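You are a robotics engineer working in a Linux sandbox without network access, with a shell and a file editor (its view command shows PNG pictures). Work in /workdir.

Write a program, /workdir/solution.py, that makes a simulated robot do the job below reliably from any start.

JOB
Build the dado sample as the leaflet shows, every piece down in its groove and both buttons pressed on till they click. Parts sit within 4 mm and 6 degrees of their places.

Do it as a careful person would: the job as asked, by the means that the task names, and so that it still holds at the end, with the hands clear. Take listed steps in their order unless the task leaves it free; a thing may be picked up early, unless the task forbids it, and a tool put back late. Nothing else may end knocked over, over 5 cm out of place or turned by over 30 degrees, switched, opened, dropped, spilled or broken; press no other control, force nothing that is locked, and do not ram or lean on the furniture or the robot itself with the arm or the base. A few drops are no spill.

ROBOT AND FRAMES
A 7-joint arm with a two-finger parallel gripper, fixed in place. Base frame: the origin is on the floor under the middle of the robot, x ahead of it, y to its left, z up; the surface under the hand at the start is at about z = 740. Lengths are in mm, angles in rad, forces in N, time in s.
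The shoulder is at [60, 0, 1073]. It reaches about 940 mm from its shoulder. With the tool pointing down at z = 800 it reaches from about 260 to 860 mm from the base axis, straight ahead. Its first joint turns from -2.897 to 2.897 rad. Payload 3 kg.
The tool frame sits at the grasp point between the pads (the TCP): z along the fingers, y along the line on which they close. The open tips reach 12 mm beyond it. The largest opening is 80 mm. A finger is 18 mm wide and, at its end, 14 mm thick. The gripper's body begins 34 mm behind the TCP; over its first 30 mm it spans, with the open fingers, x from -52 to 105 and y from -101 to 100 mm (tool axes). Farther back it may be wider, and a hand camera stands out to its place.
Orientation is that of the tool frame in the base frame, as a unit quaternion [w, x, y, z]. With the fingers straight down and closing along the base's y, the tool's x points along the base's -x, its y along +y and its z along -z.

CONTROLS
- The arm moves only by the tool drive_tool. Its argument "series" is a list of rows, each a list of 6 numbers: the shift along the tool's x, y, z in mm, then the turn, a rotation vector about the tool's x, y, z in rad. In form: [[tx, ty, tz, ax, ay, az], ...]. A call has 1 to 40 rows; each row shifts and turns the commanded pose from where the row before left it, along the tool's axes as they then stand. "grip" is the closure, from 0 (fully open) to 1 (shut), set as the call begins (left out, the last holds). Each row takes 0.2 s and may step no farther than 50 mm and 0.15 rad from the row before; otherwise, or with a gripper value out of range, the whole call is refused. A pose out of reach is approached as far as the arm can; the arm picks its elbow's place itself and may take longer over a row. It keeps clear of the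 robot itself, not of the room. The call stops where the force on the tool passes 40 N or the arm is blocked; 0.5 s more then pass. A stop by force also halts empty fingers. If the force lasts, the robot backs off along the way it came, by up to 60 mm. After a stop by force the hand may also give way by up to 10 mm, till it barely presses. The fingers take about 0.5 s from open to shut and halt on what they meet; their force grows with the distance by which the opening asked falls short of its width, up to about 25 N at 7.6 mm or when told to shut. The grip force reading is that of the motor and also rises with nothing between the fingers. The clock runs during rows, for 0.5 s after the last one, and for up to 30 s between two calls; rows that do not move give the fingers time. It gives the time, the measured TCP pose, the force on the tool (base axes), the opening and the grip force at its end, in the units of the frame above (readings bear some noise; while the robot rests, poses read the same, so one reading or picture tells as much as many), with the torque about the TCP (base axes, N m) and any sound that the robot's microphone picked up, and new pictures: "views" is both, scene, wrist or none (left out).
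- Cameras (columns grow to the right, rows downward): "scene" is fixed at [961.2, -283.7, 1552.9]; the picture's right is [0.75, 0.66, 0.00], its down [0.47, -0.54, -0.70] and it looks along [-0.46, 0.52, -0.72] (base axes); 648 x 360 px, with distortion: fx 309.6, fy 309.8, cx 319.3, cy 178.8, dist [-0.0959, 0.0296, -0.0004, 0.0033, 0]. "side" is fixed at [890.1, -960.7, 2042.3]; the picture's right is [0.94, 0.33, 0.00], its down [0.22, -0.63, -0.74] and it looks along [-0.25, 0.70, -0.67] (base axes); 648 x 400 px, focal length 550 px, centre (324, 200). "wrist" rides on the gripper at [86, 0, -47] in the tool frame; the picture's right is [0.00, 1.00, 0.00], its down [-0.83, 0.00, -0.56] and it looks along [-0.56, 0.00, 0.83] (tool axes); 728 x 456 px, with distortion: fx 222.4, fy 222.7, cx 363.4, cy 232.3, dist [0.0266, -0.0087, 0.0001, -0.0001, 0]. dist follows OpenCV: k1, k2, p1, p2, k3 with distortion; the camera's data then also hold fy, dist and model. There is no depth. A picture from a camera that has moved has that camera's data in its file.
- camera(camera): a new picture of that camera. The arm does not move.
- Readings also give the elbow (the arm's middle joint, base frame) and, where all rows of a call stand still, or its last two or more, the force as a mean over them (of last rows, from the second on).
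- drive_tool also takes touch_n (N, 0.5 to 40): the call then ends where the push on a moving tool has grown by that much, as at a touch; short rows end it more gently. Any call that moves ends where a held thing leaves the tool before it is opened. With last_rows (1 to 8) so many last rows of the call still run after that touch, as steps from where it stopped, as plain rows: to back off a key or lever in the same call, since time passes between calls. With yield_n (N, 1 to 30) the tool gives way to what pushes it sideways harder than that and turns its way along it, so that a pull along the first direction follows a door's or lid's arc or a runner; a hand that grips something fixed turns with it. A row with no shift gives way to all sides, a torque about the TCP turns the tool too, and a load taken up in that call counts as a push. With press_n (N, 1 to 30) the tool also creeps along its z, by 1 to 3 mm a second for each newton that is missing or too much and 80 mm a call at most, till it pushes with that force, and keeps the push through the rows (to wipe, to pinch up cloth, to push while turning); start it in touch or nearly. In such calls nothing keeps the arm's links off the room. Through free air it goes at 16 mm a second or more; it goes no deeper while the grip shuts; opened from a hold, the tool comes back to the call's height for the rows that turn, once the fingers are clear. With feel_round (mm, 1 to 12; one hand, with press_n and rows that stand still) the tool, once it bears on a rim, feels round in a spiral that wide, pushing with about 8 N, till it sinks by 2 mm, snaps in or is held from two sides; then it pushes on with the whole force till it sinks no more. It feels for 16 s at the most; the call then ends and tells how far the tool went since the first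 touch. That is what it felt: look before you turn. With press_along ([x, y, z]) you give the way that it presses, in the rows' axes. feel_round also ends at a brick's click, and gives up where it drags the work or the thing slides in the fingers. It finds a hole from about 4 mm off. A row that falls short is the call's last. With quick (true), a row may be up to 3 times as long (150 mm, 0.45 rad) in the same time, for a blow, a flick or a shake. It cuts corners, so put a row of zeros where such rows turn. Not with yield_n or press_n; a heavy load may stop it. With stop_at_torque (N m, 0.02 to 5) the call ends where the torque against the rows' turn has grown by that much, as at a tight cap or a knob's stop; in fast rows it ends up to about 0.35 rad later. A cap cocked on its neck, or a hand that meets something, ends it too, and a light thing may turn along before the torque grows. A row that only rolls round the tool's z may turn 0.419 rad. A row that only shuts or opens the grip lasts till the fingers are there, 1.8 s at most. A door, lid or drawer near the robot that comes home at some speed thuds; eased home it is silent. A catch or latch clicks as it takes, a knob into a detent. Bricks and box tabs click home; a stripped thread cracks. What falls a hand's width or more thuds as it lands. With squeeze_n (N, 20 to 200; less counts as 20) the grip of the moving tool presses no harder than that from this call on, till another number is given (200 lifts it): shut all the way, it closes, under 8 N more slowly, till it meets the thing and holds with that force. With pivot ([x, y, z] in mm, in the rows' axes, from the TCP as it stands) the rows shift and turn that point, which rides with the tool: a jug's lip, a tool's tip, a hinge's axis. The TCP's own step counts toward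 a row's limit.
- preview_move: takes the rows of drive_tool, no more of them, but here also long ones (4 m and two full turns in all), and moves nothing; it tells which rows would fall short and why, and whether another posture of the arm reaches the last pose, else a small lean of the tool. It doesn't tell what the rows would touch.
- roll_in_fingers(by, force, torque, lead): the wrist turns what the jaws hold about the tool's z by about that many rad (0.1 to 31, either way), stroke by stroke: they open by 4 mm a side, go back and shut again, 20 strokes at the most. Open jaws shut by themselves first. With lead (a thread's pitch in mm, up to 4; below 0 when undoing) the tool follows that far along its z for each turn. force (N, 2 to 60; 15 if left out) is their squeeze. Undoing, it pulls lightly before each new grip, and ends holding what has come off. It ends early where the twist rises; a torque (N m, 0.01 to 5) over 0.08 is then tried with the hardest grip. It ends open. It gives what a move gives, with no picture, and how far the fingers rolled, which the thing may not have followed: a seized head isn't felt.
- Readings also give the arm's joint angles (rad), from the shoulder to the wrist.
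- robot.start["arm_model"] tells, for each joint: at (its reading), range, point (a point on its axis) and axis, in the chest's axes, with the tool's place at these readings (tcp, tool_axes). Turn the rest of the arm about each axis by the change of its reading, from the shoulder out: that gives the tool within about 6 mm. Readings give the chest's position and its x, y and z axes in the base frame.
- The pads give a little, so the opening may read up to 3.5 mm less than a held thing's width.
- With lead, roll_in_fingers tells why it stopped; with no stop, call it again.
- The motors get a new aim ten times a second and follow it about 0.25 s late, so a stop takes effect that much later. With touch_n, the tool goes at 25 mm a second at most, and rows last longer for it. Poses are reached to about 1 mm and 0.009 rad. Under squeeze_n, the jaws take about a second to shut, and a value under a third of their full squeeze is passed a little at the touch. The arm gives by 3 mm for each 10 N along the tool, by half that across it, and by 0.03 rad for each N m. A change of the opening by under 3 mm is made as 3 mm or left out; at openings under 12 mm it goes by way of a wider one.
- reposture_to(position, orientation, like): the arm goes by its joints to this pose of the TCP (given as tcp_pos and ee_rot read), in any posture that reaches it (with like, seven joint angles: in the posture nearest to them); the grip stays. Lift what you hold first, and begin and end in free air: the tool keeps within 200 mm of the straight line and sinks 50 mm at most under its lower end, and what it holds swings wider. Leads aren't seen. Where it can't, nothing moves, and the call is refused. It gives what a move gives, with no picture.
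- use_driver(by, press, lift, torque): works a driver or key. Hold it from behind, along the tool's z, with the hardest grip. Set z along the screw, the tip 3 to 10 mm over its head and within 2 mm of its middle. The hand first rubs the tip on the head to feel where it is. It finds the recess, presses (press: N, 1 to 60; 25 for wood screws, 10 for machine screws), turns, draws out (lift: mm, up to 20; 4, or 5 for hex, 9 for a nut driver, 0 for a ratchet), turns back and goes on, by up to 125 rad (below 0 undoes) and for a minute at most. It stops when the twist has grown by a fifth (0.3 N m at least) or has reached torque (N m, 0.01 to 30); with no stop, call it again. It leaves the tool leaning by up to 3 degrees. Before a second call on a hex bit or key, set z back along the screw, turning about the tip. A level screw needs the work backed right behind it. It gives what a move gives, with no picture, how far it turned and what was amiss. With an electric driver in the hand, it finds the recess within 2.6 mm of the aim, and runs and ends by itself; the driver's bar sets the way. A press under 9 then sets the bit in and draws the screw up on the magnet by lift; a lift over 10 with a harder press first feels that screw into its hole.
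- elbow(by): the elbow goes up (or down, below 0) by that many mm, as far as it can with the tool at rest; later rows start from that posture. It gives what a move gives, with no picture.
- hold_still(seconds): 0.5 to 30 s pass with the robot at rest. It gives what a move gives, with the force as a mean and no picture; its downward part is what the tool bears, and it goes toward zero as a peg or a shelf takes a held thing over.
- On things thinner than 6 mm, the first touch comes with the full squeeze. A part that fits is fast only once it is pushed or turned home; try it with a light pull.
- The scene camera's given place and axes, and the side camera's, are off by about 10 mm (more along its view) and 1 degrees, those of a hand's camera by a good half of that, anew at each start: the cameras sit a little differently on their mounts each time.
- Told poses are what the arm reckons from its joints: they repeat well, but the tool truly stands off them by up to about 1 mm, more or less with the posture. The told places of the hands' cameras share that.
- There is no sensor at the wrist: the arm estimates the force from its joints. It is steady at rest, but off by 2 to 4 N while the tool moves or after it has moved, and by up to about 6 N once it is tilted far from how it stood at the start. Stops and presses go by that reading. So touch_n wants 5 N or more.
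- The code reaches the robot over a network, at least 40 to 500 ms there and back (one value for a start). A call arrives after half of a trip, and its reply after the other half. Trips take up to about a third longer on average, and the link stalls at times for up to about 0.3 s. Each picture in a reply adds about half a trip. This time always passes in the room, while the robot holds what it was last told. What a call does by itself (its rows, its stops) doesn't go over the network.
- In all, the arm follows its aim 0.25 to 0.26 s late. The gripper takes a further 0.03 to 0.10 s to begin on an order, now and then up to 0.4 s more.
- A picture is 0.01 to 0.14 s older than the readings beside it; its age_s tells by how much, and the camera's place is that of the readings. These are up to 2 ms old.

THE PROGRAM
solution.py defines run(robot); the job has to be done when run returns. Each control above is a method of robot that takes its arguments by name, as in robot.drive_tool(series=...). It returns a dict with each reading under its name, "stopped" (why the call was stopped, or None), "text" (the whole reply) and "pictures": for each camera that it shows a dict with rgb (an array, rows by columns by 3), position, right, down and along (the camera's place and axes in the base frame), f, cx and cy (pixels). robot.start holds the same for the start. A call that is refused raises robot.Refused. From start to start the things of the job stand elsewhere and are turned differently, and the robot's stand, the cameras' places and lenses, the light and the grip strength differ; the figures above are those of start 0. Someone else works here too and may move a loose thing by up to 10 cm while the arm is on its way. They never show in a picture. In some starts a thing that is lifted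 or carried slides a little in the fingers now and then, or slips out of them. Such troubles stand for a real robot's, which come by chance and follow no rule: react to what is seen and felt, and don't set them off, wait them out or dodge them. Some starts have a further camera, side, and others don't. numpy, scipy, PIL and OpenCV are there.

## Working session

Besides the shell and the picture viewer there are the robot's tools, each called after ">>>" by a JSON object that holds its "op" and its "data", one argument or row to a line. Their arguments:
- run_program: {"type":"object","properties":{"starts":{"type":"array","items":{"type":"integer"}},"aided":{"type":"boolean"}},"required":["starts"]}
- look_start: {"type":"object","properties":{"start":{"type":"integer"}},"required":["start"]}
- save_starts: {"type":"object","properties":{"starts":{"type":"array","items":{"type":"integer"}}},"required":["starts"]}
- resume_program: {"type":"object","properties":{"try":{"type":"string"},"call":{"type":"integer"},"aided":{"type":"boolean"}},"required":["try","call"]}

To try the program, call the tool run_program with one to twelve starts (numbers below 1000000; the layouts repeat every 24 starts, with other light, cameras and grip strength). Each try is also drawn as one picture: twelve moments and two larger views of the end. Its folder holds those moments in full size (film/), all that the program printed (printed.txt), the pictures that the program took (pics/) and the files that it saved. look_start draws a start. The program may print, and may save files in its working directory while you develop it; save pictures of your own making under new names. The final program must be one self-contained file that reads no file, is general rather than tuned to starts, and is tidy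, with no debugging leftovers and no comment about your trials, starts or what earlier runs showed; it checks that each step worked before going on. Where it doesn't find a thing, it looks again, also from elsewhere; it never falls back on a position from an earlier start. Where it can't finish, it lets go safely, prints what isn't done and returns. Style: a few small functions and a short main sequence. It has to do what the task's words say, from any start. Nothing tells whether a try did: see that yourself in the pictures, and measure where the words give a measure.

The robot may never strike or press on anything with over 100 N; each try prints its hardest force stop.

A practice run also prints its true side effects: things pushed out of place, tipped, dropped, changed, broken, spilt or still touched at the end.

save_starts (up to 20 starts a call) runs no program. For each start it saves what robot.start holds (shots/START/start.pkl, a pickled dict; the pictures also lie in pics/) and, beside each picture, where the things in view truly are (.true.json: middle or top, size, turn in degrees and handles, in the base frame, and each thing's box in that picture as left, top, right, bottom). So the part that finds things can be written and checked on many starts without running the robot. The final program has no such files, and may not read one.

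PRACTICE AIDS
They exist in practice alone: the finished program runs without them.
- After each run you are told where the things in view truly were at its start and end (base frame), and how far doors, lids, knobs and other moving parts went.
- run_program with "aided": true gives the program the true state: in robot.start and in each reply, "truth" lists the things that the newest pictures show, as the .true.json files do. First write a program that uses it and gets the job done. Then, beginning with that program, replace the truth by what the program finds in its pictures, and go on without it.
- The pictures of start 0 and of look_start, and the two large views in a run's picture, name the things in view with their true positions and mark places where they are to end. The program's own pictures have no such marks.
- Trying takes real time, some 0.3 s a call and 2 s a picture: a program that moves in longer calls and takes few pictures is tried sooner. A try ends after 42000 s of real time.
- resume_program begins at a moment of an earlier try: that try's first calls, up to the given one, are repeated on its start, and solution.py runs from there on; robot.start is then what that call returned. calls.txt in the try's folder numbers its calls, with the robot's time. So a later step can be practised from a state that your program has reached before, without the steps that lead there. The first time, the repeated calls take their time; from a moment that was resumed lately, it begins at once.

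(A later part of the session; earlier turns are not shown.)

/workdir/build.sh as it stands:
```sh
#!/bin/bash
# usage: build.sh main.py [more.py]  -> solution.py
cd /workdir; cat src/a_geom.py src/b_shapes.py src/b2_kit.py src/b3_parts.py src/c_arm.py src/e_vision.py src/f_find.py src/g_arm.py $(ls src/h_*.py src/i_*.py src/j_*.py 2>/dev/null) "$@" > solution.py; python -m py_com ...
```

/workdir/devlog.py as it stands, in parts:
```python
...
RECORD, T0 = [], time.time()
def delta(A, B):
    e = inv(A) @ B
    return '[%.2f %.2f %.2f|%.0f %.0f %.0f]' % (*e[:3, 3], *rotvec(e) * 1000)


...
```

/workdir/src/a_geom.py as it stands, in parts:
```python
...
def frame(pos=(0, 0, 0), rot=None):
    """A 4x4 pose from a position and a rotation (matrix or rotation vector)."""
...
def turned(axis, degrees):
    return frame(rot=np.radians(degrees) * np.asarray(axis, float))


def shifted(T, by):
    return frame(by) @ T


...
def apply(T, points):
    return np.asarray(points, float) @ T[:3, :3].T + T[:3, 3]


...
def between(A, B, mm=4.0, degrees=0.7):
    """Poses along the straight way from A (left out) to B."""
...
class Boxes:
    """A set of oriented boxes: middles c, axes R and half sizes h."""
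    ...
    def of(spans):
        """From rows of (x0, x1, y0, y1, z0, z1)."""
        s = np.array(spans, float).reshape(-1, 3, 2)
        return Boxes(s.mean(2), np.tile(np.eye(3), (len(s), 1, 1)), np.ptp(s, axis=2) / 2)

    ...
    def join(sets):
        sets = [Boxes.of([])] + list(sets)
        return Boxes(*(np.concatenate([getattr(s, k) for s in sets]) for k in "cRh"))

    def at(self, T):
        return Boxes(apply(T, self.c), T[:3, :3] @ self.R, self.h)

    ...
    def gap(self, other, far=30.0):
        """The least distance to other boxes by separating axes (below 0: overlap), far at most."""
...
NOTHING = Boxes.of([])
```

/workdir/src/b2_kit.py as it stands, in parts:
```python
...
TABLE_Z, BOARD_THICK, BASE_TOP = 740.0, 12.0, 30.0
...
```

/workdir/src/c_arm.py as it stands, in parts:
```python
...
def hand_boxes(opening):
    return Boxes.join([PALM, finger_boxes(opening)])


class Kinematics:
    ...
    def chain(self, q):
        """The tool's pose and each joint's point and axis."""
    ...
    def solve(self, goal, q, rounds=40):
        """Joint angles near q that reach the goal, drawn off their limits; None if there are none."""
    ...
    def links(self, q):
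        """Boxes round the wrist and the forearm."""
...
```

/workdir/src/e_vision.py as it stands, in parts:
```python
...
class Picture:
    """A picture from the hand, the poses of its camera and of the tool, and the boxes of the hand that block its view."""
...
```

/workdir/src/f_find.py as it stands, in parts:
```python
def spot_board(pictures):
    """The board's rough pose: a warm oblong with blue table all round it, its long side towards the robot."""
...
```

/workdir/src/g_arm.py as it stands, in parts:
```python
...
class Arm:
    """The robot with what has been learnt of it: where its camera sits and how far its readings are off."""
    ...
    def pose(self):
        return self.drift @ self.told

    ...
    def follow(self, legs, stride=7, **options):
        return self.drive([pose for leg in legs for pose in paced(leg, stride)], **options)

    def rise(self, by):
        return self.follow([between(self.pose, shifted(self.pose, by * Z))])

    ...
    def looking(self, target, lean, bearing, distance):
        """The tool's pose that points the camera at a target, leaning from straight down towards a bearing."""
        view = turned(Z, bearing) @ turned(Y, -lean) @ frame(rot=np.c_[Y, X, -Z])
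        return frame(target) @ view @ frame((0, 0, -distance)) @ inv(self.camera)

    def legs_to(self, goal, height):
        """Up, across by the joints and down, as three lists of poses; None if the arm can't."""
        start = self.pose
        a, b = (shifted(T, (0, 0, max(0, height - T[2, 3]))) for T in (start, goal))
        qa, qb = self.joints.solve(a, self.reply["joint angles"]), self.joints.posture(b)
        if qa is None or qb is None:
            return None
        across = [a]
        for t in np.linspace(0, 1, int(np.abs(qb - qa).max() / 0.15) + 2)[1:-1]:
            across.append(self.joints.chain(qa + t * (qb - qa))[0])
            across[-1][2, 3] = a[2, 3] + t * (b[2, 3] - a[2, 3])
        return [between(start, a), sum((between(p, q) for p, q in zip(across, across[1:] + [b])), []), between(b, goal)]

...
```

```bash
cd /workdir; cat src/j_work.py; for f in devlog.py mk0.py tmain.py rec.py lib.py t7.py t8.py; do echo "#### $f"; cat $f; done
```

```text
# ---------------------------------------------------------------- the work

class Builder:
    def __init__(self, robot):
        self.arm, self.bench, self.held, self.grasp = Arm(robot), None, None, None

    def look(self):
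        """A picture whose place has been set right by the kit's edges in it, and the tool's place with it."""
        picture, bench = self.arm.picture(), self.bench
        if self.held:
            self.held.pose = picture.tool @ self.grasp
        motion = align([(KIT, bench.kit)], [picture], bench.boxes(), picture.tool, (0.6, 0.6, 0.6, 0.002, 0.002, 0.002),
                       (4, 3, 2, 1.5))
        self.arm.drift = inv(motion)
        picture.move(self.arm.drift)
        if self.held:
            self.held.pose = picture.tool @ self.grasp
        return picture

    def pick(self, part, hold, like):
        arm, bench = self.arm, self.bench
        tool = part.pose @ like @ hold.tool
        opening = room_for(tool, hold.width, bench.boxes(part))[0]
        arm.travel(shifted(tool, 45 * Z), bench.boxes())
        picture = self.look()
        shown, pose = fitted(bench, part, part.pose, [picture], (10, 6, 4, 3, 2, 1.5))
        LOG(self, 'hover', picture, part, 'shown %.2f' % shown, delta(part.pose, pose))
        part.pose = pose @ like
        tool = part.pose @ hold.tool
        arm.grip(opening)
        arm.settle(shifted(tool, 30 * Z), within=0.7)
        ok = arm.drive([tool, tool], touch_n=6)
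        e = delta(tool, arm.pose)
        arm.grip(0)
        self.held, self.grasp = part, inv(arm.pose) @ part.pose
        LOG(self, 'grip', None, part, ok, e, delta(tool, arm.pose), arm.opening, arm.reply['gripper_force'])
        self.grasp = squared(self.grasp, inv(hold.tool))
        arm.rise(30)

    def look_at_held(self):
        picture, part = self.look(), self.held
        motion = align([part.body], [picture], self.bench.boxes(part), picture.tool, (0.7, 0.25, 0.7, 0.003, 0.01, 0.003),
                       (6, 4, 3, 2, 1.5))
        part.pose = motion @ part.pose
        before, self.grasp = self.grasp, inv(picture.tool) @ part.pose
        LOG(self, 'held', picture, part, 'shown %.2f' % support([part.body], [picture], self.bench.boxes(part)).mean(),
            delta(inv(self.grasp), inv(before)), 'drift', delta(self.arm.told, self.arm.pose))

    def insert(self, goal, mouths):
        arm, part, shape = self.arm, self.held, self.held.kind.shape
        assert arm.travel(shifted(goal, (mouths[0] + 4) * Z) @ inv(self.grasp), self.bench.boxes(part), shape.bulk.at(self.grasp))
        self.look_at_held()
        tries = iter(PECKS)
        offset = next(tries)
        for mouth in (*mouths, 0):
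            while True:
                if mouth:
                    hover = shifted(goal @ frame(offset), (mouth + 2) * Z) @ inv(self.grasp)
                    if arm.pose[2, 3] > hover[2, 3] + 8:
                        arm.drive([shifted(arm.pose, (hover[2, 3] - arm.pose[2, 3]) * Z)], touch_n=6)
                        self.look_at_held()
                        hover = shifted(goal @ frame(offset), (mouth + 2) * Z) @ inv(self.grasp)
                    arm.settle(hover, self.grasp[:3, 3])
                e = delta(goal, arm.pose @ self.grasp)
                drop = 6 if mouth else (arm.pose @ self.grasp)[2, 3] - goal[2, 3] + 3
                arm.drive(between(arm.pose, shifted(arm.pose, -drop * Z), 1.5), touch_n=6)
                height = (arm.pose @ self.grasp)[2, 3] - goal[2, 3]
                LOG(self, 'peck', None, part, mouth, offset, e, '->', delta(goal, arm.pose @ self.grasp), bool(arm.reply['stopped']), arm.reply['ft_force'])
                if not mouth or height < mouth - 2:
                    break
                offset = next(tries)
        self.look_at_held()

    def release(self, width):
        arm, part = self.arm, self.held
        part.pose = arm.pose @ self.grasp
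        arm.grip(room_for(arm.pose, width, self.bench.boxes(part))[0])
        self.held = None
        arm.rise(45)


PECKS = [(0, 0, 0)] + [(x * r, y * r, 0) for r in (0.5, 0.9, 1.4) for x, y in ((0, 1), (0, -1), (1, 0), (-1, 0), (1, 1), (-1, -1), (1, -1), (-1, 1))]


def squared(grasp, planned):
    """The part's pose in the hand once the pads have centred it and laid it flat."""
    off = grasp @ inv(planned)
    return frame(off[:3, 3] * (1, 0, 1), rotvec(off) * Y) @ planned
#### devlog.py


import pickle, time
np.set_printoptions(suppress=True, precision=2, linewidth=250)
RECORD, T0 = [], time.time()


def delta(A, B):
    e = inv(A) @ B
    return '[%.2f %.2f %.2f|%.0f %.0f %.0f]' % (*e[:3, 3], *rotvec(e) * 1000)


def LOG(b, tag, picture, part, *words):
    if picture is not None:
        d = {k: v for k, v in picture.__dict__.items() if k not in ('smooth', 'blockers', 'rgb')}
        d['blockers'] = (picture.blockers.c, picture.blockers.R, picture.blockers.h)
        d['png'] = cv2.imencode('.png', picture.rgb)[1].tobytes()
        RECORD.append(dict(tag=tag, picture=d, part=b.bench.parts.index(part) if part else None, kit=b.bench.kit, span=b.bench.table_span,
                           board=b.bench.board_colour, parts=[(p.kind.name, p.pose, p.seated) for p in b.bench.parts]))
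    print('%4.0f %4.0f' % (time.time() - T0, b.arm.reply['t']), '#%d' % (len(RECORD) - 1) if picture is not None else '  ', tag, part.kind.name[:5] if part else '', *words, flush=True)


def SAVE():
    pickle.dump(RECORD, open('rec.pkl', 'wb'))
#### mk0.py
from lib import *
s=int(sys.argv[1])
from t8 import world
P,K,b=world(s);m=pickle.load(open(f'cache/cal{s}.pkl','rb'))[0]
for p in b.parts:
    if p.kind is not LEAFLET: p.pose=fitted(b,p,p.pose,P,(3,2,1.5))[1]
print('KNOWN=',repr(dict(mount=m.tolist(),kit=K.tolist(),span=[float(v) for v in b.table_span],board=b.board_colour.tolist(),parts=[(p.kind.name,p.pose.tolist()) for p in b.parts])))
#### tmain.py
KINDS={k.name:k for k in (LEAFLET,CHAIR_RAIL,SKIRTING,TOP_RAIL,SHOE,POST,PLINTH,BUTTON,BEADBOARD)}
def known(robot):
    B=Builder(robot);b=B.bench=Bench.__new__(Bench)
    b.kit,b.table_span,b.board_colour=np.array(KNOWN['kit']),KNOWN['span'],np.array(KNOWN['board'])
    b.parts=[Part(KINDS[n],np.array(T)) for n,T in KNOWN['parts']];B.arm.mount=np.array(KNOWN['mount'])
    return B
def run(robot):
    B=known(robot);b=B.bench
    try:
        for kind,g,mouths in STEPS[:4]+STEPS[6:16]:
            goal=b.kit@frame(g)
            p=min([p for p in b.parts if p.kind is kind and not p.seated],key=lambda p:np.linalg.norm(p.middle-goal[:3,3]))
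            like,hold,goal=first_move(B.arm.joints,b,p,goal,[])
            B.pick(p,hold,like);B.insert(goal,mouths);B.release(hold.width)
            pic=B.look();p.pose=align([p.body],[pic],b.boxes(p),p.pose,(.5,.5,.5,.005,.005,.005),(4,3,2,1.5))@p.pose;shown=support([p.body],[pic],b.boxes(p)).mean();p.seated=True
            LOG(B,'after',pic,p,'shown %.2f'%shown,delta(goal,p.pose))
    finally: SAVE()
#### rec.py
from lib import *
KINDS={k.name:k for k in (LEAFLET,CHAIR_RAIL,SKIRTING,TOP_RAIL,SHOE,POST,PLINTH,BUTTON,BEADBOARD)}
def records(run): return pickle.load(open(glob.glob(f'/workdir/runs/{run}*/rec.pkl')[0],'rb'))
def unpack(r):
    p=Picture.__new__(Picture);d=dict(r['picture']);p.rgb=cv2.imdecode(np.frombuffer(d.pop('png'),np.uint8),1);p.blockers=Boxes(*d.pop('blockers'));p.__dict__.update(d)
    p.smooth=cv2.GaussianBlur(p.rgb.astype(np.float32),(0,0),.6)
    b=Bench.__new__(Bench);b.kit,b.table_span,b.board_colour=r['kit'],r['span'],r['board'];b.parts=[]
    for n,T,s in r['parts']: b.parts.append(Part(KINDS[n],T));b.parts[-1].seated=s
    return p,b,(b.parts[r['part']] if r['part'] is not None else None)
def show(r,box=None,s=1,what='all'):
    p,b,part=unpack(r)
    things={'all':[(KIT,b.kit)]+[q.body for q in b.parts if q.pose is not None],'part':[(KIT,b.kit)]+([part.body] if part and part.pose is not None else []),'none':None}[what]
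    return overlay(p,things,box,s,b.boxes(part).grown(-.3))
if __name__=='__main__':
    R=records(sys.argv[1]);a=sys.argv
    box=eval(a[5]) if len(a)>5 else None
    mont([show(R[int(i)],box,float(a[3]) if len(a)>3 else 1,a[4] if len(a)>4 else 'all') for i in a[2].split(',')],cols=int(a[6]) if len(a)>6 else min(2,len(a[2].split(','))))
#### lib.py
import pickle,glob,json,time,sys,os
from mont import mont
for n in ['a_geom','b_shapes','b2_kit','b3_parts','c_arm','e_vision','f_find','g_arm','h_bench','i_plan']:
    if os.path.exists(f'/workdir/src/{n}.py'): exec(compile(open(f'/workdir/src/{n}.py').read(),f'src/{n}.py','exec'))
np.set_printoptions(suppress=True,precision=2,linewidth=200)
def load(run): return pickle.load(open(glob.glob(f'/workdir/runs/{run}/log.pkl')[0],'rb'))
def survey(s): return load(f'00[89]_start{s}')
def tcp(r):
    q=r['ee_rot']; return frame(r['tcp_pos'],Rotation.from_quat([*q[1:],q[0]]).as_matrix())
def wpics(log):
    out=[]
    for r in log:
        if 'wrist' not in r['pictures']: continue
        out.append(Picture(r['pictures']['wrist'],tcp(r),r['gripper_width']))
    return out
def truth(s):
    th={}
    for f in glob.glob(f'/workdir/shots/{s}/pics/*.true.json'):
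        for t in json.load(open(f))['things']: th[(t['name'],tuple(t['centre']))]=t
    return list(th.values())
def truekit(s):
    t=[t for t in truth(s) if t['name']=='skirting board'][0]
    return frame((*t['centre'][:2],752),np.radians(t['yaw'])*Z)@frame((0,92,0))
def overlay(p,things,box=None,s=2,hiders=None):
    x0,y0,x1,y1=box or (0,0,*p.size)
    im=cv2.resize(p.rgb[y0:y1,x0:x1,::-1],None,fx=s,fy=s,interpolation=cv2.INTER_CUBIC)
    if things:
        e=Edges(p,things,hiders or NOTHING)
        for q in p.project(e.points)[0]:
            cv2.circle(im,tuple((((q-(x0,y0)+.5)*s-.5)*16).astype(int)),10,(255,0,255),-1,cv2.LINE_AA,4)
    return im
def around(p,pt,w=60,h=None):
    h=h or w
    c=p.project(np.array([pt]))[0][0].astype(int)
    x0=int(np.clip(c[0]-w,0,p.size[0]-2*w));y0=int(np.clip(c[1]-h,0,p.size[1]-2*h))
    return (x0,y0,x0+2*w,y0+2*h)
def rect(p,T,r1,r2,s,grid=10,gamma=1):
    a=np.arange(r1[0],r1[1],1/s);b=np.arange(r2[1],r2[0],-1/s)
    A,B=np.meshgrid(a,b)
    uv=p.project(apply(T,np.stack([A,B,0*A],-1)))[0].astype(np.float32)
    im=cv2.remap(np.ascontiguousarray(p.rgb[:,:,::-1]),uv,None,cv2.INTER_CUBIC)
    im=np.clip(255*(im/255.)**gamma,0,255).astype(np.uint8)
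    if grid:
      for x in np.arange(np.ceil(r1[0]/grid)*grid,r1[1],grid):
        cv2.putText(im,'%g'%x,(int((x-r1[0])*s)-10,12),0,.4,(255,0,255))
        for y in np.arange(np.ceil(r2[0]/grid)*grid,r2[1],grid):
            cv2.circle(im,(int(round((x-r1[0])*s)),int(round((r2[1]-y)*s))),1,(255,0,255),-1)
      for y in np.arange(np.ceil(r2[0]/grid)*grid,r2[1],grid): cv2.putText(im,'%g'%y,(0,int((r2[1]-y)*s)+4),0,.4,(255,0,255))
    return im
def calibrated(s):
    f=f'/workdir/cache/cal{s}.pkl'
    log=survey(s);P=wpics(log)
    if os.path.exists(f): m,K=pickle.load(open(f,'rb'))
    else:
        K0,_=spot_board(P)
        R=[calibrate(P,K0@frame((0,d,0))) for d in (-15,0,15)]
        m,K,_=max(R,key=lambda r:r[2]); pickle.dump((m,K),open(f,'wb'))
    for p in P: p.pose=p.pose@m
    return P,m,K
#### t7.py
from lib import *
NAME={POST:'fluted post',PLINTH:'plinth block',SHOE:'shoe moulding',TOP_RAIL:'grooved top rail',CHAIR_RAIL:'chair rail',SKIRTING:'skirting board',BUTTON:'x',LEAFLET:'x'}
def setup(s):
    P,m,K=calibrated(s)
    b=Bench(K,P)
    b.parts=[Part(BEADBOARD,K@frame((x,y,0))) for x in(-265,265) for y in RACK_YS]
    return P,K,b
STORE={SKIRTING:(0,-92,0),SHOE:(0,-136,0),TOP_RAIL:(0,-184,0),CHAIR_RAIL:(0,-238.5,0)}
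if __name__=='__main__':
  for s in map(int,sys.argv[1:]):
    P,K,b=setup(s);t0=time.time();TR=pickle.load(open(f'cache/true{s}.pkl','rb'))
    print('==',s,end=' ')
    for k in (LEAFLET,SKIRTING,CHAIR_RAIL,TOP_RAIL,SHOE,POST,POST,PLINTH,PLINTH,BUTTON,BUTTON):
        span=b.table_span
        spots=b.spots(k)
        p=Part(k,K@frame(STORE[k]) if k in STORE else None);sc,p.pose=search(b,p,P,spots,5);b.parts.append(p)
        e=min([np.linalg.norm(p.middle-t['centre']) for t in truth(s) if t['name']==NAME[k]],default=-1)
        same=any(k.same(p.pose,T,6,12) for n,T in TR if n==k.name)
        print(k.name[:2],'' if same or k is LEAFLET else '~' if 0<=e<8 else apply(inv(K),p.middle).round()[:2],'%.1f'%sc,'' if abs(p.pose[2,2])>.999 and k is not BUTTON or p.pose[2,2]>.999 or k is LEAFLET else 'T%.0f'%np.degrees(np.arccos(p.pose[2,2])),end='|')
    print(round(time.time()-t0),flush=True)
    pickle.dump([(p.kind.name,p.pose) for p in b.parts],open(f'cache/parts{s}.pkl','wb'))
#### t8.py
from lib import *
from t7 import setup
KINDS={k.name:k for k in (LEAFLET,CHAIR_RAIL,SKIRTING,TOP_RAIL,SHOE,POST,PLINTH,BUTTON,BEADBOARD)}
def world(s):
    P,K,b=setup(s);b.parts=[]
    for n,T in pickle.load(open(f'cache/parts{s}.pkl','rb')):
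        if n=='plinth block' and T[2,2]<-.9: T=T@PLINTH.flips[1]
        if n=='button' and abs(T[2,2])>.7 or n=='button' and s in (13,17):
            mid=apply(T,BUTTON.shape.middle);T=frame(mid,X*np.pi*(T[2,2]<.5))@frame(-BUTTON.shape.middle);T=shifted(T,Z*(ground(b.boxes(),mid[None])[0]+8.65-mid[2]))
        elif n=='button': continue
        b.parts.append(Part(KINDS[n],T))
    return P,K,b
def bring(J,b,p,goals,clear,pinned,out):
    for _ in range(8):
        pl=Planner(J,b,p,b.loose(p,*pinned));m=pl.first_move(goals,rests_for(b,p,clear))
        if not m: out.append('NONE %s %s'%(p.kind.name,apply(inv(b.kit),p.middle).round()));return False
        if m.blockers:
            q=m.blockers[0];keep=Boxes.join([clear,m.room.grown(15)])
            gs=[r for r in rests_for(b,q,keep) if r[0][2,:3]@q.pose[2,:3]>.8]
            r=bring(J,b,q,gs,keep,pinned+[p],out)
            if not r: return False
            continue
        a=p.pose@m.like@m.hold.tool;c=m.place@m.hold.tool;o=b.boxes(p)
        la,lc=(np.degrees(np.arccos(-T[2,2]))*np.sign(T[2,0]+1e-3) for T in (a,c));ga,gc=(room_for(T,m.hold.width,o)[1] for T in (a,c))
        if abs(la)>20 or abs(lc)>20 or not m.last or pinned or min(ga,gc)<2 and p.kind not in (SHOE,SKIRTING): out.append('P'*len(pinned)+'%s %.0f/%.0f g%.0f/%.0f'%(p.kind.name[:3],la,lc,ga,gc)+('' if m.last and not pinned else '@%d,%d'%tuple(apply(inv(b.kit),apply(m.place,p.kind.shape.middle))[:2])))
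        p.pose=m.place
        if m.last: return True
if __name__=='__main__':
  for s in map(int,sys.argv[1:]):
    P,K,b=world(s); J=Kinematics(survey(s)[0]);out=[];t0=time.time()
    for kind,g,_ in STEPS:
        goal=K@frame(g)
        if kind is BUTTON: goal=shifted(goal,4*Z)
        c=[p for p in b.loose() if p.kind is kind]
        if not c: continue
        p=min(c,key=lambda p:np.linalg.norm(p.middle-goal[:3,3]))
        bring(J,b,p,[(goal@l,0) for l in kind.alike],NOTHING,[],out)
        p.pose,p.seated=goal,True
    print('==',s,'|'.join(out),round(time.time()-t0),flush=True)
```

```bash
cd /workdir; python - <<'EOF'
s=open('src/g_arm.py').read()
i=s.index('    def legs_to(')
s=s[:i]+'''    def crossing(self, goal, posture, obstacles, load):
        """The lowest way, as a list of postures, from over the tool to over the goal that keeps arm and load well clear."""
        joints, body = self.joints, Boxes.join([hand_boxes(self.opening), load])
        for height in np.arange(min(self.pose[2, 3], goal[2, 3]), TABLE_Z + 560, 20):
            ends = [joints.solve(shifted(T, max(0, height - T[2, 3]) * Z), q)
                    for T, q in ((self.pose, self.reply["joint angles"]), (goal, posture))]
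            if ends[0] is not None and ends[1] is not None:
                way = np.linspace(*ends, int(np.abs(ends[1] - ends[0]).max() / 0.06) + 2)
                if all(Boxes.join([body.at(joints.chain(q)[0]), joints.links(q)]).gap(obstacles) > 20 for q in way):
                    return way
        return None

    def travel(self, goal, obstacles, load=NOTHING, posture=None):
        """Goes up, across by the joints and straight down to the goal. False if it can't, or was stopped."""
        posture = self.joints.posture(goal) if posture is None else self.joints.solve(goal, posture)
        way = None if posture is None else self.crossing(goal, posture, obstacles, load)
        if way is None or not self.rise(self.joints.chain(way[0])[0][2, 3] - self.pose[2, 3]):
            return False
        for stretch in np.array_split(way, len(way) // 14 + 1):
            T = self.joints.chain(stretch[-1])[0]
            x, y, z, w = Rotation.from_matrix(T[:3, :3]).as_quat().tolist()
            try:
                self.reply = self.robot.reposture_to(position=T[:3, 3].tolist(), orientation=[w, x, y, z], like=stretch[-1].tolist())
            except self.robot.Refused:
                return False
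            if self.reply["stopped"]:
                return False
        return self.follow([between(self.pose, goal)])
'''
open('src/g_arm.py','w').write(s)
EOF
cat > tmain.py <<'EOF'
def run(robot):
    arm=Arm(robot);J=arm.joints
    P=[Picture(d,arm.pose,80) for d in robot.start['pictures'].values()]
    K,_=spot_board(P)
    slab=Boxes.of([(-700,700,-400,600,0,270)]).at(K)
    orig=robot.reposture_to
    yaw=np.degrees(np.arctan2(K[1,0],K[0,0]))
    goals=[arm.looking(apply(K,(x,y,0)),l,b+yaw,430) for x,y,l,b in [(0, -90, 6, 90), (-360, -80, 18, 90), (-340, -20, 7, 0), (-100, -80, 16, -90), (340, -20, 7, 180), (360, -80, 18, 90), (130, -20, 32, 90)]]
    goals+=[K@frame((x,-27,330),np.c_[-Y*0+X*s,-Y*s,-Z])@turned(Y,a) for x,s,a in ((-156,1,45),(-156,-1,45),(156,1,45),(156,-1,45),(-156,1,-45),(-156,-1,-45),(156,1,-45),(156,-1,-45))]
    for g in goals:
        q=J.posture(g);t0=arm.reply['t'];T0=time.time()
        ok=arm.travel(g,slab)
        print(ok,'%.1f %.1f'%(arm.reply['t']-t0,time.time()-T0),delta(g,arm.pose),q,np.array(arm.reply['joint angles'])-(q if q is not None else 0),arm.reply['stopped'])
        if ok:
            arm.rise(-20);arm.rise(40);arm.rise(-20);print('      ',np.array(arm.reply['joint angles'])-q)
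    r=robot.reposture_to(position=arm.reply['tcp_pos'],orientation=arm.reply['ee_rot']);print(r['text'])
EOF
./build.sh devlog.py tmain.py
```

```text
(no output)
```

>>> {"op": "run_program", "data": {
  "starts": [0]
}}

```text
start 0: the program ran to its end; ended at 178 s after 126 calls; force stops 0; side effects: none; picture: runs/015_start0/film.png
truly, at the start (base frame, mm): beadboard middle [251.0, 414.0, 813.0], turned -45.0 degrees; beadboard middle [294.0, 456.0, 813.0], turned -45.0 degrees; beadboard middle [336.0, 498.0, 813.0], turned -45.0 degrees; beadboard middle [378.0, 541.0, 813.0], turned -45.0 degrees; fluted post middle [381.0, 647.0, 841.0], turned 50.0 degrees; plinth block middle [209.0, 475.0, 783.0], turned 130.0 degrees; beadboard middle [626.0, 39.0, 813.0], turned -45.0 degrees; beadboard middle [668.0, 81.0, 813.0], turned -45.0 degrees; beadboard middle [711.0, 124.0, 813.0], turned -45.0 degrees; beadboard middle [753.0, 166.0, 813.0], turned -45.0 degrees; fluted post middle [792.0, 270.0, 829.0], turned 122.0 degrees; plinth block middle [845.0, 173.0, 783.0], turned 131.0 degrees; skirting board middle [515.0, 303.0, 776.0], turned -45.0 degrees; shoe moulding middle [484.0, 271.0, 761.0], turned -45.0 degrees; grooved top rail middle [450.0, 237.0, 766.0], turned -45.0 degrees; chair rail middle [408.0, 196.0, 761.0], turned -45.0 degrees
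truly, at the end (base frame, mm): beadboard middle [251.0, 414.0, 813.0], turned -45.0 degrees; beadboard middle [294.0, 456.0, 813.0], turned -45.0 degrees; beadboard middle [336.0, 498.0, 813.0], turned -45.0 degrees; beadboard middle [378.0, 541.0, 813.0], turned -45.0 degrees; fluted post middle [381.0, 647.0, 841.0], turned 50.0 degrees; plinth block middle [209.0, 475.0, 783.0], turned 130.0 degrees; beadboard middle [626.0, 39.0, 813.0], turned -45.0 degrees; beadboard middle [668.0, 81.0, 813.0], turned -45.0 degrees; beadboard middle [711.0, 124.0, 813.0], turned -45.0 degrees; beadboard middle [753.0, 166.0, 813.0], turned -45.0 degrees; fluted post middle [792.0, 270.0, 829.0], turned 122.0 degrees; plinth block middle [845.0, 173.0, 783.0], turned 131.0 degrees; skirting board middle [515.0, 303.0, 776.0], turned -45.0 degrees; shoe moulding middle [484.0, 271.0, 761.0], turned -45.0 degrees; grooved top rail middle [450.0, 237.0, 766.0], turned -45.0 degrees; chair rail middle [408.0, 196.0, 761.0], turned -45.0 degrees
   2.12  0.01  0.71 -3.16] [-0.11  0.    0.11 -0.    0.01  0.   -0.01] None
       [-0.11 -0.    0.11  0.    0.01  0.   -0.01]
True 5.5 3.3 [-0.36 -0.33 -0.29|-5 4 -1] [ 0.27  0.51 -0.05  1.38 -0.44  1.04 -1.94] [-0.03  0.    0.04 -0.01 -0.03  0.01  0.01] None
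       [-0.03  0.    0.04 -0.01 -0.03  0.01  0.01]
True 5.5 3.3 [-0.73 -0.27 -0.70|-2 5 0] [ 0.09  0.56 -0.02  1.19 -0.17  1.61 -0.7 ] [ 0.    0.01 -0.01 -0.02  0.    0.01 -0.  ] None
       [ 0.    0.01 -0.   -0.01 -0.    0.01 -0.  ]
True 5.4 3.2 [-0.04 -0.04 -0.05|-1 0 3] [ 0.33 -0.05 -0.    2.13 -0.02  1.09 -0.45] [-0.11  0.    0.11  0.    0.01  0.   -0.  ] None
       [-0.11  0.    0.11 -0.    0.01  0.   -0.  ]
True 5.2 3.1 [0.44 -0.19 -0.12|-1 0 5] [ 1.15  0.29 -0.07  1.73 -0.73  1.44 -1.06] [-0.08  0.    0.09 -0.   -0.02  0.01  0.01] None
       [-0.08 -0.    0.1   0.   -0.02  0.01  0.02]
True 8.3 4.9 [-0.51 0.33 0.19|-1 -1 -2] [0.58 0.22 0.08 1.84 0.79 1.31 1.14] [ 0.09  0.   -0.1  -0.    0.02  0.01 -0.01] None
       [ 0.09  0.   -0.1  -0.    0.02  0.01 -0.01]
True 9.6 5.7 [0.19 0.31 0.19|0 -2 1] [ 0.63  0.25 -0.1   1.83 -0.89  1.04 -1.35] [-0.06 -0.    0.07 -0.   -0.02  0.01  0.01] None
       [-0.07 -0.    0.08 -0.   -0.02  0.01  0.01]
True 9.4 5.3 [0.49 -0.17 -0.07|4 3 6] [0.14 0.65 0.06 1.17 0.61 1.79 0.97] [ 0.03  0.   -0.06 -0.01  0.03  0.02 -0.01] None
       [ 0.03  0.   -0.05 -0.01  0.03  0.02 -0.01]
True 9.6 5.6 [-0.30 -0.61 0.58|-4 1 3] [ 0.58  0.22  0.08  1.84  0.79  1.31 -2.  ] [ 0.    0.01 -0.   -0.01 -0.    0.    0.  ] None
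       [-0.01  0.01  0.01 -0.   -0.    0.    0.  ]
True 12.6 7.6 [-0.59 0.04 0.73|0 -8 0] [ 2.11  0.67 -1.27  1.77 -0.16  1.24  1.73] [-0.32 -0.27  0.45 -0.02 -0.35  0.09  0.22] None
       [-0.33 -0.28  0.47 -0.02 -0.35  0.1   0.23]
True 13.2 7.8 [0.61 0.24 0.52|2 -0 -4] [ 0.14  0.65  0.06  1.17  0.61  1.79 -2.17] [ 0.   -0.   -0.01  0.01  0.01 -0.01 -0.01] None
       [-0.01 -0.    0.01  0.01 -0.   -0.01 -0.  ]
True 12.2 6.9 [0.30 -0.10 -0.02|-0 2 1] [ 0.7   0.25 -0.17  1.84 -0.87  1.03  1.78] [-0.03  0.    0.04 -0.   -0.01  0.01  0.  ] None
       [-0.03  0.    0.04 -0.   -0.02  0.01  0.01]
t: 178.2
tcp_pos: [671.4, 241.9, 1082.2]
ee_rot: [0.355, 0.355, 0.853, -0.146]
ft_force: [-0.5, -0.4, -1.1]
moment: [-0.03, -0.16, 0.12]
gripper_width: 79.9
gripper_force: 0.1
joint angles: [1.197, 0.319, -0.738, 1.855, -0.695, 0.929, 1.695]
elbow: [169.1, 126.0, 1354.1]
chest position: [0.2, 0.0, 1072.9]
chest axes: [[1.0, 0.0, 0.0], [0.0, 1.0, 0.0], [0.0, 0.0, 1.0]]
```

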